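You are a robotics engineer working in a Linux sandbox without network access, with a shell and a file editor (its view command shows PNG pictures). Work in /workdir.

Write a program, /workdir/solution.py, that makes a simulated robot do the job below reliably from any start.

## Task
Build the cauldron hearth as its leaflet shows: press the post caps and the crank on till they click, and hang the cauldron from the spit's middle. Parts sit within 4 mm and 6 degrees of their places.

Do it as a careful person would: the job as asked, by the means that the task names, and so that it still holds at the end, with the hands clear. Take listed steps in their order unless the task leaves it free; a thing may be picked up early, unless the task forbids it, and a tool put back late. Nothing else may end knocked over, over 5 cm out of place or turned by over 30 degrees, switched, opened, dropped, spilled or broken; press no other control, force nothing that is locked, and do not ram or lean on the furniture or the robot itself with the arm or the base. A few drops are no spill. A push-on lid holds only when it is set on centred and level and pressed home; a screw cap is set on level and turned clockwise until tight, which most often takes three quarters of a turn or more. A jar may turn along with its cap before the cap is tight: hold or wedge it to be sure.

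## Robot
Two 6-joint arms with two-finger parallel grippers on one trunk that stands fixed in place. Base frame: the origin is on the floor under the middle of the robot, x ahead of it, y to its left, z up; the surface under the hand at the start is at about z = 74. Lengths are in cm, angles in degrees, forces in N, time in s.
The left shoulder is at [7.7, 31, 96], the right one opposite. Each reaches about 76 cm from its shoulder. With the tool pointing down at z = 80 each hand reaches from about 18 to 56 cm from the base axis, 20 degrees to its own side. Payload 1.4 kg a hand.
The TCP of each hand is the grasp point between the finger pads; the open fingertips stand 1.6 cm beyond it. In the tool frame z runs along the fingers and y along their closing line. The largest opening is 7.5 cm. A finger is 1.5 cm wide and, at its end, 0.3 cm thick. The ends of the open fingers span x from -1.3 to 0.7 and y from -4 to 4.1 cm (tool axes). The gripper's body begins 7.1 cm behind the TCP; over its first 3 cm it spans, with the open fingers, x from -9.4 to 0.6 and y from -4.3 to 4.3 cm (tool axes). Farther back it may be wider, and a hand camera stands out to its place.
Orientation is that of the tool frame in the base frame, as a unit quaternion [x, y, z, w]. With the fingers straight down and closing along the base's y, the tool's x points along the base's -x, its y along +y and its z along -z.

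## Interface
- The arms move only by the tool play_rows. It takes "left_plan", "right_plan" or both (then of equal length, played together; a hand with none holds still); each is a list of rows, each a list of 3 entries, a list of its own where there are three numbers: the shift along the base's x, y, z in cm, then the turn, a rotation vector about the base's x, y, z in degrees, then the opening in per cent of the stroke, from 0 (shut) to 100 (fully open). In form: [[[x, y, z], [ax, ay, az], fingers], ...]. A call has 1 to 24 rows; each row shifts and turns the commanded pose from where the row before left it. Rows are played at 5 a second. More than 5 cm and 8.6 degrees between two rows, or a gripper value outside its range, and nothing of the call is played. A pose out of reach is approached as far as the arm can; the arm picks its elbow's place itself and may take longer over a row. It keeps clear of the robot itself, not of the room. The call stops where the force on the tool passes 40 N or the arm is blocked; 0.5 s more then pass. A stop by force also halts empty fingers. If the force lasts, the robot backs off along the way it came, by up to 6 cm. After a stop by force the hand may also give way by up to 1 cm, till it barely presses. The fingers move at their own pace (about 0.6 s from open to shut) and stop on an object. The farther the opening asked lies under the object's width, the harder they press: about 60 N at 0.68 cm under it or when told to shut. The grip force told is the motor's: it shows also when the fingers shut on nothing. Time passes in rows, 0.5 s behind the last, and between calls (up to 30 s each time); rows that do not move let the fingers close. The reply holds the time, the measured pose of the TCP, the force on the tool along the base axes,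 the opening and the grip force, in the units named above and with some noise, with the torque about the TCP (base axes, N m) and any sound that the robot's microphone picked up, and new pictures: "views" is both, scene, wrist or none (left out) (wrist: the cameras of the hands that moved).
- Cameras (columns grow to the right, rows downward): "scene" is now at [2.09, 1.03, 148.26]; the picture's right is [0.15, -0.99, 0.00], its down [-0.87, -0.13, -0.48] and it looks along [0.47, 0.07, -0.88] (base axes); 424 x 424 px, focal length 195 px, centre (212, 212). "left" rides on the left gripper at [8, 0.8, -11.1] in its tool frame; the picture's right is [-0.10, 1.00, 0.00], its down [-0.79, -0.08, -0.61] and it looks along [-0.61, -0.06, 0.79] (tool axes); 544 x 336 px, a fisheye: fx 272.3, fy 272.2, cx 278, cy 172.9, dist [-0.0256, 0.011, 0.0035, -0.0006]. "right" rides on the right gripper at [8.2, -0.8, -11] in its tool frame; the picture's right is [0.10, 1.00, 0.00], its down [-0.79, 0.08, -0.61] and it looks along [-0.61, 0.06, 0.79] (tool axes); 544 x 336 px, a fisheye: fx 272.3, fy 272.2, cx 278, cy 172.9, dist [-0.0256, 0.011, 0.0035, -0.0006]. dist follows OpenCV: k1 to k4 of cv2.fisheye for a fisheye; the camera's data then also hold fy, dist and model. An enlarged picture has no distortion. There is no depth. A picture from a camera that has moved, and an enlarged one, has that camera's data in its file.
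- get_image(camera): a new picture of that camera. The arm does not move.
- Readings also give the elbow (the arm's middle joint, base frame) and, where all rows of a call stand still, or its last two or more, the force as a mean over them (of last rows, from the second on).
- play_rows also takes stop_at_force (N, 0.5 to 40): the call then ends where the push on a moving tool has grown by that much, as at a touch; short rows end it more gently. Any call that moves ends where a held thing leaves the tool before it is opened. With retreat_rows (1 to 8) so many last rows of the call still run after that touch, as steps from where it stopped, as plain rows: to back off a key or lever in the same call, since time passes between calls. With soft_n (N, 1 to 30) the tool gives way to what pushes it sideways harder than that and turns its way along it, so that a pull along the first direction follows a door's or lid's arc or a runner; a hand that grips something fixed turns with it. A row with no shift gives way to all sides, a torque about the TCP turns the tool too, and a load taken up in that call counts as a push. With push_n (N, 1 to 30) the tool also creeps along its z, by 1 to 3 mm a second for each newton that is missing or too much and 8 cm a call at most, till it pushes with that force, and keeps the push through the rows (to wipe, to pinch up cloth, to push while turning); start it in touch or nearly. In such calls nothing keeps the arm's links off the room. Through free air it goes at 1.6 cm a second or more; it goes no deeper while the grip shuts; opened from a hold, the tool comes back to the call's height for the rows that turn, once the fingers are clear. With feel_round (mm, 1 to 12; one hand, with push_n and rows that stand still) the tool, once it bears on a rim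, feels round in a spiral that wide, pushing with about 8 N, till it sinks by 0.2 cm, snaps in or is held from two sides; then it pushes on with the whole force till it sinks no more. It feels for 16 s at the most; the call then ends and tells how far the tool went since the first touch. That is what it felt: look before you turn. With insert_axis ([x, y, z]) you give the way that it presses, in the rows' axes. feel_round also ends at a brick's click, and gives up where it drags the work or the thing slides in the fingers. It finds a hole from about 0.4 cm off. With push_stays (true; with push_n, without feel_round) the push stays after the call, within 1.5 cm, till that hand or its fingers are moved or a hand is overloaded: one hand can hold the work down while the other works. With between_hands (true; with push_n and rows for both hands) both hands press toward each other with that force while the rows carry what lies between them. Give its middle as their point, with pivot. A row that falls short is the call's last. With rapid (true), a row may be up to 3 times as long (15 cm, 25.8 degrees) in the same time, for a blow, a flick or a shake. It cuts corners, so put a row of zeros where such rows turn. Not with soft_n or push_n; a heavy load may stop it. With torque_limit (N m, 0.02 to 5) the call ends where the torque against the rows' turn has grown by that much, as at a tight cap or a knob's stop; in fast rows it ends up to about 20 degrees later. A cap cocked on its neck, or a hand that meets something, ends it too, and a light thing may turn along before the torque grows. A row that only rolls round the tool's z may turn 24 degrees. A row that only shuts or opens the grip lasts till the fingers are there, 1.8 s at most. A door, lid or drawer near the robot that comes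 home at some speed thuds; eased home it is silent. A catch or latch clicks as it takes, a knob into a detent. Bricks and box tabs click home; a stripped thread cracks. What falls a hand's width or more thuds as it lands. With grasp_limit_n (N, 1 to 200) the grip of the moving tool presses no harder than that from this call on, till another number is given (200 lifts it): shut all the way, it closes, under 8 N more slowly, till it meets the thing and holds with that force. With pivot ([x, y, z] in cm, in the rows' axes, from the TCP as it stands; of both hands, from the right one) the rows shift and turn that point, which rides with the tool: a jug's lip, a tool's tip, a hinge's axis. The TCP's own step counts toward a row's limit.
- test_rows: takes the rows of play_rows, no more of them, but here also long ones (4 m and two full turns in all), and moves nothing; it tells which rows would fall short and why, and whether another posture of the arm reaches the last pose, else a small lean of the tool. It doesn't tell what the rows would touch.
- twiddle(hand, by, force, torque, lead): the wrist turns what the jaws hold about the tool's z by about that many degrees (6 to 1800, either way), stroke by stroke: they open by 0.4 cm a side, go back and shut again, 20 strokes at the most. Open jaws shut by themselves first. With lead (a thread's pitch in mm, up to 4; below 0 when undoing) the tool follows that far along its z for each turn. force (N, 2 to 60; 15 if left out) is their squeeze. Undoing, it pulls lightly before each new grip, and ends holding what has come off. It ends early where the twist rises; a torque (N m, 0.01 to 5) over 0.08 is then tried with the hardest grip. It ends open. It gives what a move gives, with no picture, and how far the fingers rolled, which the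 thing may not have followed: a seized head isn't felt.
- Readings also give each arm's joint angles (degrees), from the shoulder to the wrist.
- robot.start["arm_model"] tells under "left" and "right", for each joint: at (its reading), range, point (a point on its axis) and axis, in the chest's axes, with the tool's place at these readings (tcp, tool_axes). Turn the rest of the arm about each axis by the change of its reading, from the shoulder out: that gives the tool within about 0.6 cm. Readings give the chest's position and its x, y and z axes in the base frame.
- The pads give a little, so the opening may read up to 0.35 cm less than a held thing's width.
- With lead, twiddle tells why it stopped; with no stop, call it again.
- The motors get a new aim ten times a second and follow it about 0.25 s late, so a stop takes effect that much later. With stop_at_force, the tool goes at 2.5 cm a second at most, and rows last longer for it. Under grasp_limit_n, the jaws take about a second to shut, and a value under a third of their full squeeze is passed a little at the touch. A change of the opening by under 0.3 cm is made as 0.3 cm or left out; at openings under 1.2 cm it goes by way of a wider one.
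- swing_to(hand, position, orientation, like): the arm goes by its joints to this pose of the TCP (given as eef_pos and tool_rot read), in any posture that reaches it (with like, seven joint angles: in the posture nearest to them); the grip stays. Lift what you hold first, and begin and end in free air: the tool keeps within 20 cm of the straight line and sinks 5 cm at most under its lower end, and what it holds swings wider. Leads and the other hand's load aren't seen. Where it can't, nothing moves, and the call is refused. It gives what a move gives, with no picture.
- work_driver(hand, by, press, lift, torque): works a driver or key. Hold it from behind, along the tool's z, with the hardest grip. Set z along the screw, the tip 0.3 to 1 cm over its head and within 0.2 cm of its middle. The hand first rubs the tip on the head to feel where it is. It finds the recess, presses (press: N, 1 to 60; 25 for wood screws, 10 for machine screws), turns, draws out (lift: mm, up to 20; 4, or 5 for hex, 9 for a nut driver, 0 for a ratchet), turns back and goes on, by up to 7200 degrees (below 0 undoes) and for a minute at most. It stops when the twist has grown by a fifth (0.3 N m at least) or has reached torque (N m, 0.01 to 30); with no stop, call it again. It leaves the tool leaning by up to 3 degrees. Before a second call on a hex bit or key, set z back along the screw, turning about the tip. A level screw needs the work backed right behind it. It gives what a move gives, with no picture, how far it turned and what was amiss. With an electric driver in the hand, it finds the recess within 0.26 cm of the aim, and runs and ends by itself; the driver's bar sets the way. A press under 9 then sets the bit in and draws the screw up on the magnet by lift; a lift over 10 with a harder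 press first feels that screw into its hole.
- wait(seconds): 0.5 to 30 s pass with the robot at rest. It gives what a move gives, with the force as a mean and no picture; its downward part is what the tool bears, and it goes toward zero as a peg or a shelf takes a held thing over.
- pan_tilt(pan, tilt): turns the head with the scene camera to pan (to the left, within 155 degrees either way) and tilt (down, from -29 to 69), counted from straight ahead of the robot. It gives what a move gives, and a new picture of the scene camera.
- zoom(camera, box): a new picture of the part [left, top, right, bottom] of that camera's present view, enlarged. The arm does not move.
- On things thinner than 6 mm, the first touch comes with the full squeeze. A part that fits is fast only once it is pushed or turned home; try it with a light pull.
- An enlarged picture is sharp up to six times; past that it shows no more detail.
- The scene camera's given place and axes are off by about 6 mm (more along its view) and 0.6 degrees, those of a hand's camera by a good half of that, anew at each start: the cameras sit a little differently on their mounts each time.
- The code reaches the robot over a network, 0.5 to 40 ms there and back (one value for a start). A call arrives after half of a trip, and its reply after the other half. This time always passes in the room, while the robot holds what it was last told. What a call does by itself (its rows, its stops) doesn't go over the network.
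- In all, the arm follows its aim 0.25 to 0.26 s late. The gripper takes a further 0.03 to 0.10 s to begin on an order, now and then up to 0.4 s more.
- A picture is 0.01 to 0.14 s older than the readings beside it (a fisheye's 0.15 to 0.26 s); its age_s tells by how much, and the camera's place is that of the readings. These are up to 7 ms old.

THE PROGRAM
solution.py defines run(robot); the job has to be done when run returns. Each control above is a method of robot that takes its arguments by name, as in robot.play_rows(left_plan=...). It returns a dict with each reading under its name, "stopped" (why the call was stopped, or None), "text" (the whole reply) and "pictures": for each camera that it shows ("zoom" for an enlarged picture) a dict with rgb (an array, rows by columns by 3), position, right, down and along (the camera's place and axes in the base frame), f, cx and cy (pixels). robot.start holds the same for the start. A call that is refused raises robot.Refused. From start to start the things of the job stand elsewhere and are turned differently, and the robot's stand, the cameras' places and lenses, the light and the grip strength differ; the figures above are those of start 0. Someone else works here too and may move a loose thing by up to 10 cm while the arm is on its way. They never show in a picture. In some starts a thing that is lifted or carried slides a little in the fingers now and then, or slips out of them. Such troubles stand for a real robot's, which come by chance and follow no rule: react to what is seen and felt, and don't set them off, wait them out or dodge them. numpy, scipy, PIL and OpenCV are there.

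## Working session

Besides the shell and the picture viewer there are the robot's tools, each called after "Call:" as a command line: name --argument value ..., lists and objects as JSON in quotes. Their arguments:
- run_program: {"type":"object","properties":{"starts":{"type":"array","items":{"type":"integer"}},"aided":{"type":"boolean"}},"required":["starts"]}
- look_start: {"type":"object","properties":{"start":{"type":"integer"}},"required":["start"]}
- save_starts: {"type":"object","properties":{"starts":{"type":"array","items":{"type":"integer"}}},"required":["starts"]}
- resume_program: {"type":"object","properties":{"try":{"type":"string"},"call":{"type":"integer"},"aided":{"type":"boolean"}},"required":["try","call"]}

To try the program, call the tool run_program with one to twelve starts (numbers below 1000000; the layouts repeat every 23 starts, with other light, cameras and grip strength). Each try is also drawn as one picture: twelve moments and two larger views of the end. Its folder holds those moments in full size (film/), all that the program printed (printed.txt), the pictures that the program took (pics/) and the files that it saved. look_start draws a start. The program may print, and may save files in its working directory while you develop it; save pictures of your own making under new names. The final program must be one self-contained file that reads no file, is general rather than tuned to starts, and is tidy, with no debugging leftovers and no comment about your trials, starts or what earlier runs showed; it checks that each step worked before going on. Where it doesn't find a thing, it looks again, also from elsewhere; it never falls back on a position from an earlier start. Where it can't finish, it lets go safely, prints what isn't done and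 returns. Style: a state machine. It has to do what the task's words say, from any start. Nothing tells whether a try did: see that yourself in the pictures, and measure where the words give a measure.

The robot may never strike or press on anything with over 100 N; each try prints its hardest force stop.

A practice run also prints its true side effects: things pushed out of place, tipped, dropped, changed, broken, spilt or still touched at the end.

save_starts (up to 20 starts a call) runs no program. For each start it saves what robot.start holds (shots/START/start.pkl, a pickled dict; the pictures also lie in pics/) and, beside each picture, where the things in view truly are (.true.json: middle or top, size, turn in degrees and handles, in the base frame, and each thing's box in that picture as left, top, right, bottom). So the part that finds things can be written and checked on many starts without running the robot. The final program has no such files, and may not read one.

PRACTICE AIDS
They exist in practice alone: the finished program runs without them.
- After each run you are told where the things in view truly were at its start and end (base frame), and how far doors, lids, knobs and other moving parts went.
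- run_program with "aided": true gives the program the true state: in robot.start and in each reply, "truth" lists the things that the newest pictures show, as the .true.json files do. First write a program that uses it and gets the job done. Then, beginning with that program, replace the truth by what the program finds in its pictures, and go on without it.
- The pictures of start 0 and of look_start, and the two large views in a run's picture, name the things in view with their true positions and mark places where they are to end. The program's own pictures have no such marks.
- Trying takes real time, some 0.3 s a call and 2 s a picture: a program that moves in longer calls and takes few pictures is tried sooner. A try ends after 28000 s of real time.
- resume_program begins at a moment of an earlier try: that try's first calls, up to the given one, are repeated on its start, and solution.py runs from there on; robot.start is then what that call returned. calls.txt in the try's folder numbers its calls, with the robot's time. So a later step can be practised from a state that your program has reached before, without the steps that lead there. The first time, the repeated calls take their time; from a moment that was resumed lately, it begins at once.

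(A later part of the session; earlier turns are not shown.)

```bash
cd /workdir; cat src/80_job.py
```

```text
# ---------------------------------------------------------------- the job

SQUEEZE, LEAN, MOST_SETBACKS = 45, 14, 8


class Job:
    """The state machine: each state is a method that returns the next one."""

    def __init__(self, robot):
        self.world = World(make_kinds())
        self.arms = [Arm(robot, self.world, name) for name in ("left", "right")]
        self.arms[0].other, self.arms[1].other = self.arms[::-1]
        self.finder = Finder(robot, self.world, self.arms)
        self.seats = make_seats(self.world)
        self.seat, self.arm = self.seats[0], self.arms[0]
        self.part = self.anchor = self.passing = None
        self.barred, self.tries = [], 0

    def run(self, state):
        while state:
            try:
                state = state()
            except Setback as setback:
                print("setback:", setback)
                self.seat.setbacks += 1
                state = self.recover if self.seat.setbacks < MOST_SETBACKS + 4 else self.report

    # -- taking stock

    def survey(self):
        if not self.finder.survey():
            raise Setback("the slab isn't to be found")
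        return self.calibrate

    def calibrate(self):
        for arm in self.arms:
            arm.other.park()
            if not arm.calibrate():
                raise Setback(f"the {arm.name} hand doesn't see the slab")
        self.finder.surveyed = True
        return self.inspect

    def inspect(self):
        loose = [part for part in self.world.parts if not part.sure]
        for part in sorted(loose, key=lambda p: (not p.found, p.middle[1])):
            self.finder.find(part)
        return self.choose

    def choose(self):
        empty = [seat for seat in self.seats if not seat.part]
        if not empty:
            return self.review
        self.seat = empty[0]
        spare = [p for p in self.world.parts if p.kind is self.seat.kind and not p.seat]
        self.part = min(spare, key=lambda p: (not p.found, np.linalg.norm(p.middle - self.seat.T[:3, 3])))
        if not self.part.sure and not self.finder.find(self.part):
            raise Setback(f"the {self.part.kind.name} isn't to be found")
        placed = self.seat.holds(self.part) and (self.seat.clicked or not self.seat.clicks)
        return self.check if placed else self.pick

    # -- taking a part

    def close_in(self, arm, part, grips, k, twin):
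        """Go to a part, watching it, and shut the fingers on it."""
        grip, width = grips.poses[k, twin], grips.widths[k]
        arm.open(width + TAKE_SLACK)
        arm.travel(part.T @ grip @ shift(0, 0, -grips.stand_offs[k]))
        phases = [0, *part.kind.phases] if part.kind.round else []
        arm.sight([part], guesses=[part.T @ pose(turn(EZ, a)) for a in phases])
        arm.grip = (width, grips.stand_offs[k])
        arm.glide(part.T @ grip @ shift(0, 0, -grips.stand_offs[k]), part.T @ grip @ shift(0, 0, -2))
        arm.sight([part])
        arm.settle(part.T @ grip @ shift(0, 0, -1.5), within=0.15)
        arm.settle(part.T @ grip, within=0.2, stop_at_force=10)
        arm.open(0, grasp_limit_n=SQUEEZE)
        arm.play([], 3)
        if arm.is_empty() or arm.width > width + 0.3:
            part.sure = False
            raise Setback(f"the fingers missed the {part.kind.name}")

    def take(self, arm, grips, k, twin):
        """Grip the part; the fingers have drawn it into line with them."""
        part, grip = self.part, grips.poses[k, twin]
        self.close_in(arm, part, grips, k, twin)
        miss = twist(inverse(arm.hand.T) @ part.T @ grip, pose()) * (1, 0, 1, 0, 1, 0)
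        part.parent, part.local = arm.hand, nudge(pose(), miss) @ inverse(grip)
        part.doubt = about(spread((0.15, 0.08, 0.15), 2), part.local[:3, 3])
        arm.other.held, arm.held, self.arm, self.tries = None, part, arm, 0
        self.world.clicked = False

    def let_go(self, arm):
        """Open a hand that has closed in on something, and draw it back."""
        if arm.grip:
            width, stand_off = arm.grip
            arm.relax()
            if arm.held:
                arm.held.attach(self.world.slab)
                arm.held.doubt = spread(0.15, min(2.5, 8 / arm.held.shape.radius))
            arm.held = None
            arm.open(max(width + LEAVE_SLACK, arm.width + 0.4))
            arm.grip = None
            arm.glide(arm.hand.T @ shift(0, 0, -stand_off), step=0.7)

    def pick(self):
        part, seat = self.part, self.seat
        plan = plan_pick(self.arms, part, seat, self.barred, False) or plan_pick(self.arms, part, seat, self.barred, True)
        if plan is None:
            part.sure = False
            raise Setback(f"no grip suits the {part.kind.name}")
        arm, k, twin = plan
        arm.other.park()
        self.barred.append(part.T @ part.kind.grips.poses[k, twin])
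        self.take(arm, part.kind.grips, k, twin)
        if seat.has_entered(part) and not isinstance(seat, HookSeat):
            return self.steady if isinstance(seat, CrankSeat) else self.push
        arm.glide(shift(0, 0, 3) @ arm.hand.T, step=0.6, stop_at_force=20)
        return self.carry

    def present_grip(self):
        return Grips(self.part.kind, inverse(self.part.local)[None], np.array(self.arm.grip[:1]), np.zeros(1))

    def carry(self):
        arm, seat = self.arm, self.seat
        arm.sight([self.part])
        grips = self.present_grip()
        (cost,), (turned,), (twin,) = seat.costs(grips, Space(arm, alone=True, lenient=True))
        if cost > PASSING_COST + 8:
            takes = self.part.kind.grips
            costs = seat.costs(takes, Space(arm.other, [self.part], alone=True))[0] + takes.drawbacks
            self.passing = Handover(arm, grips, np.zeros(1), arm.other, takes, costs)
            if self.passing.cost + PASSING_COST < cost:
                return self.hand_over
            if np.isinf(cost):
                self.tries += 2
                raise Setback(f"the {self.part.kind.name} can't be put on as it is held")
        seat.turn = turned
        arm.other.park()
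        arm.travel(seat.course()[-1] @ grips.poses[0, twin])
        return {HookSeat: self.hang, CrankSeat: self.steady}.get(type(seat), self.insert)

    def hand_over(self):
        giver, passing = self.arm, self.passing
        giver.travel(passing.offer)
        giver.sight([self.part])
        self.part.doubt = spread(0.3, 1.5)
        self.take(giver.other, passing.takes, *passing.take)
        self.let_go(giver)
        giver.park()
        return self.carry

    def steady(self):
        """The free hand takes the spit by its knob, pointing along it as nearly as it can."""
        arm, (spit,), way = self.arm.other, self.seat.bases, self.seat.way
        grips = spit.kind.grips_at([((0, 0, 9.75), EY, 1.6, 0)])
        cost = grips.costs(Space(arm, [spit]), [spit.T], TAKE_SLACK) + grips.drawbacks[:, None]
        cost += 6 * (spit.T @ grips.poses)[..., :3, 2] @ way
        if np.isinf(cost.min()):
            raise Setback("the spit's knob is out of reach")
        self.close_in(arm, spit, grips, *np.unravel_index(cost.argmin(), cost.shape))
        self.anchor = arm.hand.T
        return self.push if self.seat.has_entered(self.part) else self.insert

    # -- putting it on

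    def aim(self, short, low=None, back=0.0):
        """The hand's pose that has the part so far short of its seat, perhaps leaning toward low and set back."""
        T = self.part.kind.nearest(self.seat.short(short), self.part.T)
        if low is not None:
            tip = carry(T, self.seat.tip)
            T = pose(turn(np.cross(low, self.seat.way), LEAN), tip - back * low) @ shift(-tip) @ T
        return T @ inverse(self.part.local)

    @property
    def tip(self):
        """The point of the part that meets the seat first, in the tool frame."""
        return carry(inverse(self.arm.hand.T) @ self.part.kind.nearest(self.part.T, self.seat.T), self.seat.tip)

    def left_to_go(self):
        return float(self.seat.miss(self.part)[0])

    def engaged(self):
        return self.left_to_go() < self.seat.entry - self.seat.give

    def sight_seat(self):
        self.arm.sight([self.part] + self.seat.bases, self.seat.watch()[0])

    def lows(self):
        """The sides toward which the part can lean at the opening, the best first."""
        lows = self.seat.lows @ self.seat.T[:3, :3].T
        if not len(lows):
            return []
        hands = np.array([self.aim(self.seat.depth - 0.2, low) for low in lows])
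        cost = Space(self.arm, alone=True).cost(hands, self.arm.width, 0.3)
        cost -= 2 * np.abs(unit(lows) @ self.arm.hand.T[:3, 1])
        return [lows[i] for i in np.argsort(cost) if np.isfinite(cost[i])]

    def insert(self):
        arm, seat = self.arm, self.seat
        self.sight_seat()
        lows = self.lows()[:3] or [None]
        for attempt in range(6):
            low = lows[attempt % len(lows)]
            arm.glide(self.aim(seat.depth + 1.3, low, 1))
            for short in (0.7, 0.4):
                self.sight_seat()
                arm.settle(self.aim(seat.depth + short, low, 1), self.tip, 0.1 if low is not None else 0.06, seat.way)
            if low is None:
                self.slip_in(attempt)
            else:
                self.lean_in(low)
            if self.engaged():
                return self.push
            arm.relax()
            arm.glide(shift(-seat.way) @ arm.hand.T)
            self.sight_seat()
        raise Setback(f"the {self.part.kind.name} doesn't go in")

    def slip_in(self, attempt):
        """Go straight in; if the part is held up, rub it to and fro."""
        arm, way = self.arm, self.seat.way
        inside = self.aim(max(self.seat.depth - 0.7, 0) - self.seat.give)
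        arm.bear(self.tip, (inside, 0.5 * way, 5 + int(5 * self.seat.give)))
        sides = circle(2.0, 0, 5, phase=40 * attempt)[[0, 2, 4, 1, 3]] @ turn_onto(EZ, way).T
        for side in [0 * way, *sides]:
            if not self.engaged():
                arm.bear(self.tip, (inside, way + side, 2), (inside, way, 2))

    def lean_in(self, low):
        """Dip the low edge into the opening, slide it up to the wall and stand the part upright."""
        arm, seat, way = self.arm, self.seat, self.seat.way
        side, across = unit(low), unit(np.cross(way, low))
        leaning, upright = self.aim(seat.depth, low), self.aim(seat.depth - 0.3)
        arm.bear(self.tip, (self.aim(seat.depth, low, 1), 0, 2), (self.aim(seat.depth, low, 1), 2.5 * way, 2))
        arm.bear(self.tip, *[(leaning, 2.5 * way + push * side + rub * across, 2)
                             for push, rub in ((1.5, 0), (2.5, 1), (3, -1), (3, 1), (3, -1), (3, 0))])
        arm.bear(self.tip, (upright, 3.5 * way + 1.5 * side, 8), (self.aim(seat.depth - 0.7), 2.5 * way, 3))

    def push(self):
        """Take the part down to its seat."""
        arm, seat = self.arm, self.seat
        while self.left_to_go() > 0.6 - seat.give:
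            before = self.left_to_go()
            arm.bear(self.tip, (self.aim(before - 0.5), 0.5 * seat.push * seat.way, 3))
            if before - self.left_to_go() < 0.15:
                break
        if not seat.give:
            arm.bear(self.tip, (self.aim(max(self.left_to_go() - 0.6, 0)), 0, 3))
            self.sight_seat()
        if isinstance(seat, LogSeat):
            arm.settle(self.aim(0.1), self.tip, 0.08, seat.way)
            return self.release
        home = self.aim(max(self.left_to_go() - 0.6, -seat.give))
        arm.bear(self.tip, (home, 0, 2), (home, seat.push * seat.way, 2))
        if seat.give:
            arm.bear(self.tip, (self.aim(min(self.left_to_go() + 0.5, max(self.left_to_go(), 0))), 0, 3))
        return self.press if seat.clicks else self.release

    def press(self):
        """Push harder and harder till the part clicks, then ease off."""
        arm, seat = self.arm, self.seat
        force, most = 2, min(arm.chain.strength(arm.q, seat.T[:3, 3], seat.way), HARDEST_PUSH)
        while force < most and not self.world.clicked:
            force = min(force + 2, most)
            self.bear_on(force, force + 1)
        seat.presses += 1
        seat.clicked |= self.world.clicked
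        for force in np.arange(force - 2, -3, -3):
            self.bear_on(max(force, 0), max(force - 1, 0))
        return self.release

    def bear_on(self, force, against):
        """Push the part along its way; a hand on the spit's knob pushes against it."""
        arm, other, way = self.arm, self.arm.other, self.seat.way
        arm.bear(self.tip, (self.aim(self.left_to_go()), force * way, 2))
        if other.grip:
            yielded = way * (twist(other.hand.T, self.anchor)[:3] @ way)
            other.bear((0, 0, 0.6), (shift(yielded) @ self.anchor, -against * way - EZ, 2))

    def swing(self):
        """Turn the crank, which is on, till it hangs down."""
        arm, part, grips = self.arm, self.part, self.part.kind.grips
        space = Space(arm, [part])
        for share in (1, 0.5, 0.25):
            arc = self.seat.arc(part, share)
            cost = np.maximum(grips.costs(space, arc, TAKE_SLACK), grips.costs(space, arc[-1:], LEAVE_SLACK))[:, 0]
            if np.isfinite(cost.min()):
                self.take(arm, grips, (cost + np.abs(grips.drawbacks - 1)).argmin(), 0)
                self.sight_seat()
                arm.glide(*[T @ inverse(part.local) for T in self.seat.arc(part, share)[1:]], step=0.6)
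                return self.release
        raise Setback("the crank can't be turned")

    def hang(self):
        """Let the cauldron down beside the spit, and bring its hook round it."""
        for k in range(len(self.seat.COURSE) - 2, -1, -1):
            self.arm.glide(self.seat.course()[k] @ inverse(self.part.local), step=0.6, stop_at_force=12)
            self.sight_seat()
        return self.release

    def release(self):
        self.let_go(self.arm)
        if self.arm.other.grip:
            self.let_go(self.arm.other)
            self.arm.other.park()
        return self.check

    def check(self):
        seat, part = self.seat, self.part
        near = np.linalg.norm(self.arm.hand.T[:3, 3] - part.middle) < 15
        if not self.finder.confirm(seat, part, 0.3, self.arm if near else None):
            seat.clicked = False
            raise Setback(f"the {part.kind.name} doesn't sit right")
        if seat.clicks and not seat.clicked and seat.presses < 3:
            raise Setback(f"the {part.kind.name} hasn't clicked")
        if isinstance(seat, CrankSeat):
            seat.turn, seat.clicked = 0, True
            if seat.miss(part)[2] > 3.5 and seat.swings < 6:
                seat.swings += 1
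                return self.swing
        seat.rest(part)
        seat.part, part.seat, self.barred = part, seat, []
        return self.choose

    # -- setbacks and the end

    def recover(self):
        """After a setback, get the hands free of the work and see what is left to go on with."""
        arm, part, seat = self.arm, self.part, self.seat
        self.tries += 1
        while arm.effort.any() or arm.other.effort.any():
            max(self.arms, key=lambda a: np.linalg.norm(a.effort)).relax(4)
        if arm.held:
            arm.play([], 3)
            if arm.is_empty():
                part.attach(self.world.slab)
                part.found = part.sure = False
                arm.held = None
        if arm.held and (seat.clicked or seat.clicks and self.world.clicked):
            seat.clicked = True
            return self.release
        self.let_go(arm.other)
        if not arm.held:
            self.let_go(arm)
            if not self.finder.surveyed:
                return self.survey if seat.setbacks < 3 else self.finish
            return self.choose if seat.setbacks < MOST_SETBACKS else self.finish
        arm.relax()
        short, beside, _ = seat.miss(part)
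        if isinstance(seat, HookSeat):
            course = seat.course()
            k = np.argmin([part.kind.apart(T, part.T) for T in course])
            if part.kind.apart(course[k], part.T) < 1.5:
                arm.glide(*[T @ inverse(part.local) for T in course[k:]], step=0.5)
        elif short < seat.depth + 1 and beside < 1:
            arm.glide(shift((short - seat.depth - 1.5) * seat.way) @ arm.hand.T, step=0.4, stop_at_force=15)
        return self.carry if self.tries < 2 and seat.setbacks < MOST_SETBACKS else self.set_down

    def set_down(self):
        """Lay the held part on a free spot, to take it anew or to leave it there."""
        arm, part, world, rng = self.arm, self.part, self.world, self.world.rng
        ups = part.kind.ups[rng.integers(len(part.kind.ups), size=2500)]
        R = np.array([turn(EZ, rng.uniform(0, 360)) @ turn_onto(up, EZ) for up in ups])
        spots = carry(world.slab.T, rng.uniform((-15, -30, 0), (6, 30, 0), (len(R), 3)))
        p, oddness = world.drop(part.kind, R, spots - R @ part.shape.centre)
        hands, space = pose(R, p) @ inverse(part.local), Space(arm, alone=True)
        cost = space.cost(hands, arm.width + LEAVE_SLACK, 0.2) + 100 * oddness + 30 * (world.level(spots) > SLAB_TOP - 1)
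        cost += np.ptp(world.level(spots[:, None] + circle(part.shape.radius + 1, 0, 8)), axis=1) * 10
        cost += 20 * (space.tree.query(spots + BOARD_Z * EZ)[0] < part.shape.radius + 2)
        best = np.argsort(cost)[:200]
        cost[best] += space.cost(shift(0, 0, 1.5) @ hands[best], arm.width, 1.0, arm.load())
        best = best[cost[best].argmin()]
        if np.isinf(cost[best]):
            raise Setback(f"there is no room to set the {part.kind.name} down")
        arm.other.park()
        arm.travel(shift(0, 0, 3) @ hands[best])
        arm.glide(shift(0, 0, 0.5) @ hands[best])
        arm.bear((0, 0, 0), (hands[best], -1.5 * EZ, 4))
        self.let_go(arm)
        part.found, part.sure = True, False
        return self.choose if self.seat.setbacks < MOST_SETBACKS else self.finish

    def review(self):
        """Look once more at every part that bears no other; one that has left its place has to be put on again."""
        bases = [base for seat in self.seats for base in seat.bases]
        for self.seat in self.seats:
            seat, part = self.seat, self.seat.part
            if part not in bases:
                seat.part = part.seat = None
                if not self.finder.confirm(seat, part, 0.4):
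                    seat.clicked = False
                    raise Setback(f"the {part.kind.name} has left its place")
                if seat.miss(part)[2] > 5 and isinstance(seat, CrankSeat):
                    raise Setback("the crank has turned")
                seat.rest(part)
                seat.part, part.seat = part, seat
        return self.finish

    def finish(self):
        for arm in self.arms:
            arm.park()
        return self.report

    def report(self):
        undone = [seat.kind.name for seat in self.seats if not seat.part]
        print("not done: " + ", ".join(undone) if undone else "the hearth is built")


def run(robot):
    job = Job(robot)
    job.run(job.survey)
```

```bash
cd /workdir; cat src/60_arm.py
```

```text
# ---------------------------------------------------------------- the arms

class Setback(Exception):
    """A step went wrong; the job takes stock and tries again."""


def camera_pose(picture):
    axes = np.c_[picture["right"], picture["down"], picture["along"]]
    return pose(Rotation.from_matrix(axes).as_matrix(), picture["position"])


# Where a camera looks, in the tool frame, to see past the fingers; and the ways the hand may be turned for it.
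PAST_FINGERS = unit((-0.33, 0, 0.94))
GLANCES = np.array([aim(yaw, pitch, roll) for yaw in range(-140, 141, 20) for pitch in range(-15, 61, 15)
                    for roll in range(-30, 31, 15)])

# How far a part may slide in the fingers from one look to the next.
SLIDE = spread((0.1, 0.03, 0.1), (0.6, 1.5, 0.6))


class Arm:
    """One arm: where its hand truly is, what it has been told, and what it holds."""

    def __init__(self, robot, world, name):
        self.robot, self.world, self.name = robot, world, name
        self.side = 1 if name == "left" else -1
        self.chain = Chain(self.side)
        self.lens = {key: robot.start["pictures"][name][key] for key in ("f", "cx", "cy")}
        self.frame_size = np.array(np.shape(robot.start["pictures"][name]["rgb"])[1::-1])
        self.command = self.tool(robot.start)
        mount = inverse(self.command) @ camera_pose(robot.start["pictures"][name])
        self.calibration = Calibration(self.chain, mount)
        self.bias, self.opening = pose(), STROKE
        self.sag, self.heading = np.zeros((2, 6))
        self.effort, self.contact = np.zeros((2, 3))
        self.held = self.other = self.grip = None
        self.read(robot.start)
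        self.goal = self.q

    def tool(self, reply):
        return pose(Rotation.from_quat(reply[self.name + "_tool_rot"]).as_matrix(), reply[self.name + "_eef_pos"])

    def read(self, reply):
        self.reading, self.width = self.tool(reply), reply[self.name + "_width"]
        self.force = np.array(reply.get(self.name + "_mean force", reply[self.name + "_ft_force"]))
        self.q = self.chain.inverse(self.reading)
        self.hand = Frame(self.bias @ self.calibration.truth(self.q))
        if self.held:
            self.held.parent = self.hand

    def is_empty(self):
        """Whether the fingers have shut farther than what they were to grip would let them."""
        return self.width < max(self.grip[0] - 0.6, 0.15)

    def dots(self):
        links, sizes = arm_balls(self.chain, self.q[None])
        return ball_dots(np.r_[links[0], hand_centres(self.hand.T[None], self.width)[0]], np.r_[sizes, BALLS[:, 3]])

    def load(self):
        return carry(self.held.local, self.held.shape.dots[::6]) if self.held else None

    def screens(self, margin):
        half = self.width / 2 + 0.1
        return [Frame(shift(0, y, 0), self.hand, shape, margin) for y, shape in zip((half, -half, 0), PIECES)]

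    # -- moving

    def play(self, commands, rest=2, **options):
        """Play commanded poses and some rows at rest."""
        rows, percent = [], float(np.clip(100 * self.opening / STROKE, 0, 100))
        for T in list(commands) + [None] * rest:
            x = np.zeros(6) if T is None else twist(T, self.command)
            self.command = nudge(self.command, x)
            n = int(max(np.linalg.norm(x[:3]) / 4.8, np.degrees(np.linalg.norm(x[3:])) / 8.3)) + 1
            rows += [[(x[:3] / n).tolist(), np.degrees(x[3:] / n).tolist(), percent]] * n
        for chunk in np.array_split(np.arange(len(rows)), (len(rows) + 23) // 24):
            reply = self.robot.play_rows(**{self.name + "_plan": [rows[i] for i in chunk]}, **options)
            self.read(reply)
            self.world.clicked |= "snap" in reply["text"] or "click" in reply["text"]
            if reply["stopped"] or "out of reach" in reply["text"]:
                self.start_afresh()
                raise Setback(reply["stopped"] or f"the {self.name} arm fell short")

    def start_afresh(self):
        """The robot has dropped part of what it was told: go on from where the arm is."""
        self.command, self.goal, self.effort = self.chain.forward(self.q + self.sag), self.q, np.zeros(3)

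    def at_ease(self):
        """Learn each joint's sag from how it has followed its command, now that nothing touches the hand."""
        cm, degrees = gap(self.chain.forward(self.goal), self.reading)
        if cm > 2 or degrees > 5:
            self.start_afresh()
        self.sag = np.clip(self.sag + 0.6 * (self.goal - self.q), -2, 2)
        self.goal, self.effort = self.q, np.zeros(3)

    def order(self, q, torques=0.0):
        """The command that takes the joints on to a posture, against their friction, if nothing is in the way."""
        if leeway(q) < -3:
            self.goal = self.q
            raise Setback("a pose is out of reach")
        self.heading = np.clip(self.heading + (q - self.goal) / 0.15, -1, 1)
        self.goal = q
        return self.chain.forward(q + self.sag + self.heading * DRAG + torques * GIVE)

    def line(self, poses, step):
        """Commands along straight lines through true poses."""
        commands = []
        for T in poses:
            start = self.bias @ self.calibration.truth(self.goal)
            x = twist(T, start)
            n = int(max(np.linalg.norm(x[:3]), np.degrees(np.linalg.norm(x[3:])) / 2.5) / step) + 1
            way = np.array([nudge(start, x * k / n) for k in range(1, n + 1)])
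            commands += map(self.order, self.calibration.posture(inverse(self.bias) @ way))
        return commands

    def glide(self, *poses, step=1.0, **options):
        """Move straight through free air."""
        self.play(self.line(poses, step), 3, **options)
        self.at_ease()

    def settle(self, T, point=(0, 0, 0), within=0.06, way=np.zeros(3), **options):
        """Glide to a pose, and again till a point of the tool is close enough to its place; less so along a way."""
        for _ in range(5):
            self.glide(T, step=0.6, **options)
            miss = carry(self.hand.T, point) - carry(T, point)
            if np.linalg.norm(miss - 0.7 * way * (miss @ way)) < within:
                break

    def bear(self, point, *stages):
        """Work in touch. Each stage is a pose to aim at, the force with which a point of the tool
        is to bear on what it meets there, and the rows to take for it."""
        commands, start, effort = [], self.bias @ self.calibration.truth(self.goal), self.effort
        for T, force, rows in stages:
            for k in np.arange(1, rows + 1) / rows:
                q = self.calibration.posture(inverse(self.bias) @ nudge(start, k * twist(T, start)))
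                commands.append(self.order(q, self.chain.torques(q, carry(T, point), (1 - k) * effort + k * force)))
            start, effort = T, force * np.ones(3)
        self.effort, self.contact = effort, point
        self.play(commands, 3)

    def relax(self, by=np.inf):
        """Stay, and bear so many newtons less on whatever the hand meets."""
        force = np.linalg.norm(self.effort)
        self.bear(self.contact, (self.hand.T, unit(self.effort) * max(force - by, 0), 1 + int(min(force, by) / 4)))

    def travel(self, T, margin=2.0):
        """Go to a pose round whatever is in the way."""
        goal, space = self.calibration.posture(T), Space(self, floor=self.world.headroom())
        path = None
        for room in (margin, margin / 2) if leeway(goal) > -1 else ():
            path = space.route(goal, room) if path is None else path
        if path is None:
            raise Setback("no way leads there")
        self.bias = pose()
        self.play([self.order(q) for q in path])
        self.at_ease()

    def park(self, margin=2.5):
        T = pose(aim(20 * self.side), (26, 42 * self.side, 101))
        if gap(T, self.hand.T)[0] > 4:
            self.travel(T, margin)

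    def open(self, width, **options):
        self.opening = min(width, STROKE)
        self.play([], 4, **options)

    # -- looking

    def look(self, point, radius):
        """An enlarged picture of what lies within a radius of a point."""
        camera = Frame(self.calibration.mount, self.hand)
        x, y, z = d = carry(inverse(camera.T), point)
        f, off_axis = self.lens["f"], max(np.hypot(x, y), 1e-6)
        centre = np.array([self.lens["cx"], self.lens["cy"]]) + f * np.arctan2(off_axis, z) * d[:2] / off_axis
        half = int(np.clip(f * np.arctan2(radius, np.linalg.norm(d)), 50, 160))
        left, top = np.clip(centre, half, self.frame_size - half).astype(int) - half
        box = [int(v) for v in (left, top, left + 2 * half, top + 2 * half)]
        picture = self.robot.zoom(camera=self.name, box=box)["pictures"]["zoom"]
        view = View(self.name, picture, camera, self.screens(0.1) + self.other.screens(0.4))
        view.doubt = self.calibration.doubt(self.q)
        return view

    def viewpoints(self, point, distances, margin, but=()):
        """Poses from which the camera sees a point, the camera's places, and what speaks against each."""
        eye = self.calibration.mount[:3, 3]
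        T = np.vstack([pose(GLANCES, point - GLANCES @ (eye + d * PAST_FINGERS)) for d in distances])
        space, eyes = Space(self, alone=True, floor=self.world.headroom()), carry(T, eye)
        cost = space.cost(T, self.width, margin, self.load())
        live = np.isfinite(cost)
        cost[live] += 12 * Space(self, but, alone=True).screened(eyes[live], point, 1.5)
        cost[live] += np.abs(self.calibration.posture(T[live]) - self.q).max(1) / 100
        return T, eyes, cost + np.repeat(distances, len(GLANCES)) / 4

    def refine(self, views, parts):
        """Fit the hand and some parts to views just taken; gives the support of the slab and of each part."""
        view, things, bodies = views[0], self.world.things(), [self.world.slab] + parts
        free = [Free(self.hand, view.doubt)] + [Free(part, part.doubt) for part in parts]
        fits = []
        for shifted in (bodies, parts, []):
            farthest = 0
            for body, variable in zip(bodies, free):
                variable.reset()
                edges = Edges(view, body, things)
                if body in shifted and len(edges) > 25:
                    pixels = best_shift([edges], 0.5 * view.f / np.linalg.norm(edges.world.mean(0) - view.camera.T[:3, 3]))
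                    take_shift([edges], pixels, variable)
                    farthest = max(farthest, np.linalg.norm(pixels))
            edges = fit([(v, body) for body in bodies for v in views], free, things, (12, 8, 5, 3, 3))
            backing = [support([e for e in edges if e.body is body]) for body in bodies]
            worth = sum(backing) + backing[1] - 0.002 * sum(variable.surprise() for variable in free)
            fits.append((worth, backing, [(variable.frame.local, variable.covariance) for variable in free]))
            if farthest < 6:
                break
        _, backing, ((self.hand.local, _), *found) = max(fits, key=lambda f: f[0])
        self.bias = self.hand.T @ inverse(self.calibration.truth(self.q))
        for part, (part.local, covariance) in zip(parts, found):
            part.doubt = covariance + (about(SLIDE, part.local[:3, 3]) if part is self.held else spread(0.05, 0.3))
        return backing

    def refit(self, views, part, guesses, doubt):
        """Fit a part from each of several guesses at its pose and keep the best; gives its support."""
        things, fits = self.world.things(), []
        for part.T in guesses:
            free = Free(part, doubt)
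            edges = [Edges(views[-1], part, things)]
            take_shift(edges, best_shift(edges, 27), free)
            edges = fit([(view, part) for view in views], [free], things, (12, 8, 5, 3), 150)
            fits.append((support(edges), part.local, free.covariance + spread(0.1, 1)))
        backing, part.local, part.doubt = max(fits, key=lambda f: f[0])
        return backing

    def regain(self, views, before):
        """Find the held part again after it has slid far in the fingers; gives its support."""
        pad = shift(0, 0, 0.7)
        guesses = [self.hand.T @ pad @ pose(turn(EY, degrees), (0, 0, outward)) @ inverse(pad) @ before
                   for degrees in (0, 7, -7, 15, -15, 25, -25, 37, -37, 50, -50) for outward in (0, 0.7)]
        return self.refit(views, self.held, guesses, about(spread((0.4, 0.05, 0.4), (3, 6, 3)), before[:3, 3]))

    def measure(self, views, parts, guesses=()):
        """Settle where some parts are, and the hand that sees them; tells whether the first of them is there."""
        part, before = parts[0], parts[0].local
        if len(guesses):
            self.refit(views, part, guesses, part.doubt)
        backing = self.refine(views, parts)[1]
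        if backing < 0.6 and part is self.held:
            backing = self.regain(views, before)
        for seated in parts:
            if seated.seat:
                seated.seat.rest(seated)
        part.sure = backing > 0.4
        return part.sure

    def sight(self, parts, point=None, guesses=()):
        """Look at a part, and at a point if that is away from it; the part has to be about where it is thought to be."""
        part = parts[0]
        views = [self.look(part.middle, part.shape.radius + 1.5)]
        if point is not None and np.linalg.norm(point - part.middle) + part.shape.radius > 5:
            views.insert(0, self.look(point, 3.5))
        if not self.measure(views, parts, guesses):
            raise Setback(f"the {part.kind.name} isn't where it was")

    def calibrate(self):
        """Look at the slab from many postures and learn how the readings differ from the truth."""
        slab, calibration = self.world.slab, self.calibration
        for attempt in range(16):
            known = len(calibration.views)
            if known == 10:
                break
            margin = 5.0 if known < 2 else 3.0
            T, eyes, cost = self.viewpoints(slab.T[:3, 3], [self.world.rng.uniform(22, 28) + 3 * (known < 2)], margin)
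            cost[(eyes - slab.T[:3, 3])[:, 2] < 15] = np.inf
            choice = self.world.rng.permutation(np.flatnonzero(cost < cost.min() + (0.3 if known < 2 else 2.5)))[:60]
            postures = calibration.posture(T[choice])
            news = [calibration.novelty(q) - np.abs(q - self.q).max() / 150 for q in postures]
            self.travel(T[choice[np.argmax(news)]], margin - 1)
            view = self.look(slab.T[:3, 3], 12)
            given, best = view.camera.T, (0.6, None, None)
            for roll in (0, -3, 3) if known < 3 else (0,):
                camera = view.camera = Frame(given)
                free = Free(camera, spread(1, 4))
                camera.T = given @ pose(turn(EZ, roll))
                for reach in (60 if known < 5 else 20, 9):
                    edges = [Edges(view, slab, [])]
                    take_shift(edges, best_shift(edges, reach), free)
                edges = fit([(view, slab)], [free], self.world.things(), (12, 9, 7, 5, 3, 2), 600)
                best = max(best, (support(edges), camera.T, free.covariance), key=lambda b: b[0])
            if best[1] is not None:
                calibration.learn(self.q, best[1], best[2] / 2)
                self.hand = Frame(calibration.truth(self.q))
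        return len(calibration.views) > 5
```

```bash
cd /workdir; cat src/65_seats.py src/70_search.py
```

```text
# ---------------------------------------------------------------- where the parts belong

FIRM_PUSH, HARDEST_PUSH = 17, 28


class Seat:
    """A part's place in the model.

    The part comes in along way (in its own axes). Its tip meets the opening when it has depth left to go;
    it is carried there from stand_off short of its place and pushed in with push newtons. turns are the
    angles about its own z at which it may be put on, each with its drawback. lows are the sides that may
    lead when it has to enter leaning. The seat yields by give before it resists. play is how far the part can
    shift (cm) and turn (degrees) in its place."""

    def __init__(self, kind, base, local, depth, stand_off, way=-EZ, tip=(0, 0, 0), push=3.0, clicks=False,
                 turns=((0, 0.0),), lows=(), give=0.0, play=((0.1, 0.1, 0.03), (0.5, 0.5, 1))):
        self.kind, self.base, self.local, self.part = kind, base, local, None
        self.turns, self.turn, self.lows = turns, 0, np.reshape(lows, (-1, 3))
        self.depth, self.stand_off, self.push, self.clicks = depth, stand_off, push, clicks
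        self.entry = depth - min(0.45, 0.55 * depth)
        self.local_way, self.tip = np.array(way, float), np.array(tip, float)
        self.give, self.play, self.clicked = give, play, False
        self.setbacks = self.presses = self.swings = 0

    @property
    def bases(self):
        """The parts that it rests on."""
        return [self.base.part] if isinstance(self.base, Seat) else []

    @property
    def T(self):
        if not isinstance(self.base, Seat):
            return self.base.T @ self.local
        nominal = self.base.T
        return (self.base.kind.nearest(self.base.part.T, nominal) if self.base.part else nominal) @ self.turned()

    def turned(self):
        return self.local @ pose(turn(EZ, self.turn))

    @property
    def way(self):
        return self.T[:3, :3] @ self.local_way

    def short(self, distance):
        return shift(-distance * self.way) @ self.T

    def course(self):
        """The part's poses from its place outward."""
        return [self.short(d) for d in (0, self.depth, self.stand_off)]

    def watch(self):
        T = self.course()[-2]
        return carry(T, self.tip), self.way, T

    def miss(self, part):
        """How far (cm) a part's tip lies short of its place and beside it, and by how many degrees it is turned."""
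        T = self.kind.nearest(part.T, self.T)
        off = carry(self.T, self.tip) - carry(T, self.tip)
        return off @ self.way, np.linalg.norm(np.cross(off, self.way)), gap(T, self.T)[1]

    def has_entered(self, part):
        short, beside, _ = self.miss(part)
        return short < self.entry and beside < 0.35 and abs(part.T[:3, 2] @ self.T[:3, 2]) > 0.98

    def holds(self, part, slack=0.3):
        short, beside, turned = self.miss(part)
        return np.hypot(max(short, 0), beside) < slack and turned < 17 * slack

    def guesses(self, part):
        """The poses that a part may have come to once it was let go here."""
        return [part.T, self.kind.nearest(self.T, part.T)]

    def rest(self, part):
        """Keep the estimate of a seated part within the play that it has there."""
        T, (cm, degrees) = self.kind.nearest(self.T, part.T), self.play
        axes, limit = self.T[:3, :3], np.array([cm, np.radians(degrees)])
        part.T = nudge(T, (np.clip(twist(part.T, T).reshape(2, 3) @ axes, -limit, limit) @ axes.T).ravel())
        part.doubt = spread(np.minimum(cm, 0.3), np.minimum(degrees, 5), part.parent.T[:3, :3].T @ axes)

    def costs(self, grips, space):
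        """For each grip the least that speaks against it here, and the turn and the twin that go with that."""
        costs = []
        for self.turn, drawback in self.turns:
            costs.append(grips.costs(space, self.course(), LEAVE_SLACK, self.watch()) + drawback)
            if self.clicks:
                q = space.arm.calibration.posture(self.T @ grips.poses)
                strain = np.nan_to_num(FIRM_PUSH / space.arm.chain.strength(q, self.T[:3, 3], self.way))
                costs[-1] += 30 * np.maximum(strain - 0.7, 0) ** 2
        best = np.hstack(costs).argmin(1)
        return np.hstack(costs).min(1), np.array(self.turns)[best // costs[0].shape[1], 0], best % costs[0].shape[1]


class LogSeat(Seat):
    """A log may roll between the pins; the second goes beside the first, the third on both."""

    def __init__(self, kind, slab, below):
        z, depth = (1.91, 0.5) if len(below) == 2 else (0.7, 1.9)
        super().__init__(kind, slab, pose(ALONG_Y, (*WOODPILE, z)), depth, 5.5 - z, way=EY, push=1.0,
                         play=((1.5, 0.05, 1.0), (1, 20, 1)))
        self.below = below

    @property
    def bases(self):
        return [seat.part for seat in self.below]

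    @property
    def T(self):
        across = [log.local[0, 3] - WOODPILE[0] for log in self.bases if log]
        x = (0.71, -0.71 * np.sign(sum(across) + 1e-9), sum(across) / 2)[len(self.below)]
        return self.base.T @ shift(x, 0, 0) @ self.local

    def guesses(self, part):
        return super().guesses(part) if self.below else [self.base.T @ shift(x, 0, 0) @ self.local for x in (0.7, 0, -0.7)]

    def holds(self, part, slack=0.3):
        x, y, z = np.abs(part.local[:3, 3] - carry(inverse(self.base.T), self.T[:3, 3]))
        roll, skew = (0.1, 0) if self.below else (1.4, 15)
        return x < slack + roll and y < 0.75 * slack and z < slack and self.miss(part)[2] < 17 * slack + skew


class SpitSeat(Seat):
    """The spit lies in the forks as the posts happen to lean."""

    def __init__(self, kind, slab, posts):
        super().__init__(kind, slab, pose(ALONG_Y, (RECESS[0], 0, SPIT_HEIGHT)), 1.4, 4.0, way=EY,
                         play=((0.05, 0.03, 0.3), (0.2, 0.4, 1)))
        self.posts = posts

    @property
    def bases(self):
        return [seat.part for seat in self.posts]

    @property
    def T(self):
        nominal = self.base.T @ self.local
        if not all(self.bases):
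            return nominal
        left, right = (carry(post.T, (0, 0, SPIT_HEIGHT + HOLE_DEPTH)) for post in self.bases)
        return pose(turn_onto(nominal[:3, 2], left - right) @ nominal[:3, :3], (left + right) / 2)


class CrankSeat(Seat):
    """The right hand puts the crank on, turned as it suits, while the left holds the spit by its knob."""

    def costs(self, grips, space):
        cost, turns, twins = super().costs(grips, space)
        return cost + (np.inf if space.arm.side > 0 else 0), turns, twins

    def guesses(self, part):
        return [part.T @ pose(R) for R in spins(15)]

    def holds(self, part, slack=0.3):
        """Whether it is on, whichever way it points."""
        short, beside, _ = self.miss(part)
        return np.hypot(max(short, 0), beside) < slack and angle(part.T[:3, 2], self.way) < 17 * slack

    def arc(self, part, share):
        """The crank's poses while it is turned for a share of the way till it hangs down."""
        R = self.T[:3, :3].T @ part.T[:3, :3]
        degrees = np.degrees(np.arctan2(R[1, 0], R[0, 0]))
        return [self.T @ pose(turn(EZ, degrees * (1 - k))) for k in np.linspace(0, share, 7)]


class HookSeat(Seat):
    """The cauldron, held by its hook, is let down beside the spit and drawn up to it."""

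    # From the seat outward: the x and z of the spit's axis in the cauldron's frame.
    COURSE = ((0.15, 8.25), (0.4, 7.9), (0.9, 7.6), (2.2, 7.6), (4.4, 7.6), (4.4, 4.5), (4.4, -2.0))

    def course(self):
        return [self.T @ shift(-x, 0, HOOK_HEIGHT - z) for x, z in self.COURSE]

    def watch(self):
        return carry(self.T, self.tip), self.way, self.course()[2]


def make_seats(world):
    """The seats in the order of the leaflet's steps."""
    kinds, slab = world.kinds, world.slab

    def on_slab(name, place, z, depth, stand_off, R=np.eye(3), **more):
        return Seat(kinds[name], slab, pose(R, (*place, z)), depth, stand_off, **more)

    def on_spit(sort, name, z, depth, **more):
        return sort(kinds[name], spit, pose(turn(EZ, 90), (0, 0, z)), depth, depth + 2.5, way=EZ, **more)

    logs = []
    for _ in range(3):
        logs.append(LogSeat(kinds["log"], slab, logs[:]))
    corners, rim = rectangle(0.54, 0.72, 0), circle(0.3, 0, 8)
    posts = [on_slab("post", socket, -HOLE_DEPTH, HOLE_DEPTH, 5.0, lows=corners,
                     play=((0.03, 0.03, 0.02), (0.3, 0.2, 1))) for socket in SOCKETS]
    spit = SpitSeat(kinds["spit"], slab, posts)
    gear = dict(tip=(0, 0, 0.39), push=1.5, give=0.9, play=((0.04, 0.04, 0.3), (2, 2, 1)))
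    hook = inverse(pose(ALONG_Y)) @ pose(turn(EZ, 180), (0, 0, -HOOK_HEIGHT))
    return [on_slab("flame", RECESS, -RECESS_DEPTH, RECESS_DEPTH, 4.5),
            on_slab("ring", RECESS, 0, 2.0 - RECESS_DEPTH, 5.5),
            *logs,
            on_slab("toadstool", TOADSTOOL_HOLE, -HOLE_DEPTH, HOLE_DEPTH, 4.5, lows=rim),
            on_slab("pumpkin", PUMPKIN_HOLE, -HOLE_DEPTH, HOLE_DEPTH, 4.5, lows=rim),
            *posts, spit,
            *[Seat(kinds["cap"], post, shift(0, 0, POST_LENGTH - CAP_DEPTH), CAP_DEPTH, 3.5, clicks=True)
              for post in posts],
            on_spit(Seat, "big gear", -9.23, 2.76, **gear),
            on_spit(Seat, "little gear", -10.03, 1.96, **gear),
            on_spit(CrankSeat, "crank", -10.45, 1.15, push=2.5, clicks=True, play=((0.03, 0.03, 0.1), (0.5, 0.5, 5)),
                    turns=[(a, abs(a) / 45) for a in (0, 45, -45, 90, -90, 135, -135)]),
            HookSeat(kinds["cauldron"], spit, hook, 1.0, 4.0, tip=(0, 0, HOOK_HEIGHT), turns=((0, 0.0), (180, 40.0)))]
# ---------------------------------------------------------------- finding the parts

class Finder:
    """Finds the slab and the parts with the head's camera, and makes sure of each with a hand's."""

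    def __init__(self, robot, world, arms):
        self.robot, self.world, self.arms = robot, world, arms
        self.head = self.camera = None
        self.surveyed = False

    def overview(self):
        """The table as the head sees it, put together from six enlarged pictures."""
        for arm in self.arms:
            arm.park()
        if self.head is None:
            self.head = self.robot.pan_tilt(pan=0, tilt=58)["pictures"]["scene"]
            self.camera = Frame(camera_pose(self.head))
        x, y, z = carry(inverse(camera_pose(self.head)), (46, 6, SLAB_TOP))
        side = np.shape(self.head["rgb"])[0] // 4
        middle = np.array([self.head["cx"], self.head["cy"]]) + self.head["f"] * np.array([x, y]) / z
        left, top = (int(v) for v in np.clip(middle - (1.5 * side, side), 0, (side, 2 * side)))
        tiles = [[self.robot.zoom(camera="scene", box=[u, v, u + side, v + side])["pictures"]["zoom"]
                  for u in range(left, left + 3 * side, side)] for v in (top, top + side)]
        picture = dict(tiles[0][0], rgb=np.vstack([np.hstack([tile["rgb"] for tile in row]) for row in tiles]))
        return View("scene", picture, self.camera, [s for arm in self.arms for s in arm.screens(1.0)])

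    def survey(self):
        """Find the slab and the leaflet, and have a first guess at each loose part."""
        view = self.overview()
        if not self.world.find_slab(view):
            return False
        self.world.colours(view)
        self.world.find_leaflet(view)
        for part in self.world.parts:
            if not part.found:
                guesses = self.guesses(part, view)
                if guesses and guesses[0][0] > 1.2:
                    part.T, part.found = guesses[0][1], True
        return True

    def guesses(self, part, view):
        """Poses at which one view may show a part, with their worth; the best first."""
        colours, guesses = self.world.colours(view, part), []
        for spot in self.world.spots(part, colours)[:5]:
            agreement, edge_support = self.world.locate(part, [colours], spot)
            if agreement > 0.1 and edge_support > 0.3:
                guesses.append((agreement + 2 * edge_support, part.T))
                if agreement > 0.5 and edge_support > 0.7:
                    break
        return sorted(guesses, key=lambda g: -g[0])

    def peer(self, point, radius, distance, part, before=()):
        """A view of a point from a free hand, from another side than the views before it."""
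        best = (np.inf, None, None)
        for arm in self.arms:
            if not arm.held and not (before and before[0].source != arm.name):
                T, eyes, cost = arm.viewpoints(point, distance + np.array([0, 4, 9, 15]), 2.0, [part])
                rays = unit(eyes - point)
                cost += ((np.degrees(np.arcsin(rays[:, 2])) - 52) / 20) ** 2 + 4 * (rays[:, 2] < 0.45)
                for view in before:
                    cost += 8 * np.maximum(rays @ unit(view.camera.T[:3, 3] - point) - 0.5, 0)
                cost += np.linalg.norm(point[:2] - arm.chain.foot[:2]) / 15
                best = min(best, (cost.min(), arm, T[cost.argmin()]), key=lambda b: b[0])
        _, arm, T = best
        if arm is None:
            raise Setback("no hand can look there")
        if not arm.other.held:
            arm.other.park()
        arm.travel(T)
        return arm.look(point, radius)

    def inspect(self, part):
        """Look at the place of a part from two sides and settle how it lies; tells whether it is there."""
        spot, guess, views = part.middle, part.T, []
        for _ in range(2):
            views.append(self.peer(spot, part.shape.radius + 2.5, 17 + part.shape.radius, part, views))
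        agreement, edge_support = self.world.locate(part, [self.world.colours(v, part) for v in views], spot, [guess])
        part.found = part.sure = edge_support > 0.35 and agreement + 2 * edge_support > 1.2
        return part.found

    def confirm(self, seat, part, slack, arm=None):
        """Whether a part is seen to sit in its seat: by a hand that is there already, or from one side or another."""
        views, radius = [], part.shape.radius + 1.5
        for _ in range(3):
            if arm and not views:
                views.append(arm.look(part.middle, radius))
            else:
                views.append(self.peer(part.middle, radius, 13.5 + radius, part, views))
                part.doubt = part.doubt + spread(0.1, 1.5)
            arm = next(arm for arm in self.arms if arm.name == views[-1].source)
            if arm.measure(views[-1:], [part] + seat.bases, seat.guesses(part)) and seat.holds(part, slack):
                return True
        return False

    def sweep(self):
        """Views of the whole table from the hands, beginning with what the head can't see."""
        points = carry(self.world.slab.T, [(x, y, BOARD_Z) for x in (12, -1, -14) for y in range(-40, 41, 16)])
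        around = points[:, None] + circle(4, 1.0, 8)
        unseen = self.overview().hidden(around.reshape(-1, 3), self.world.things()).reshape(len(points), -1).sum(1)
        for point in points[np.argsort(-unseen, kind="stable")]:
            views = []
            for _ in range(2):
                views.append(self.peer(point, 12, 27, None, views))
                yield views[-1]

    def find(self, part):
        """Make sure of a part's pose, wherever it has got to; tells whether that worked."""
        if part.found and self.inspect(part):
            return True
        tried = []
        for view in chain([self.overview()], self.sweep()):
            for worth, part.T in self.guesses(part, view)[:3]:
                if worth > 1.1 and all(np.linalg.norm(part.middle - p) > 1.5 for p in tried):
                    tried.append(part.middle)
                    part.found = True
                    if self.inspect(part):
                        return True
        return False
```

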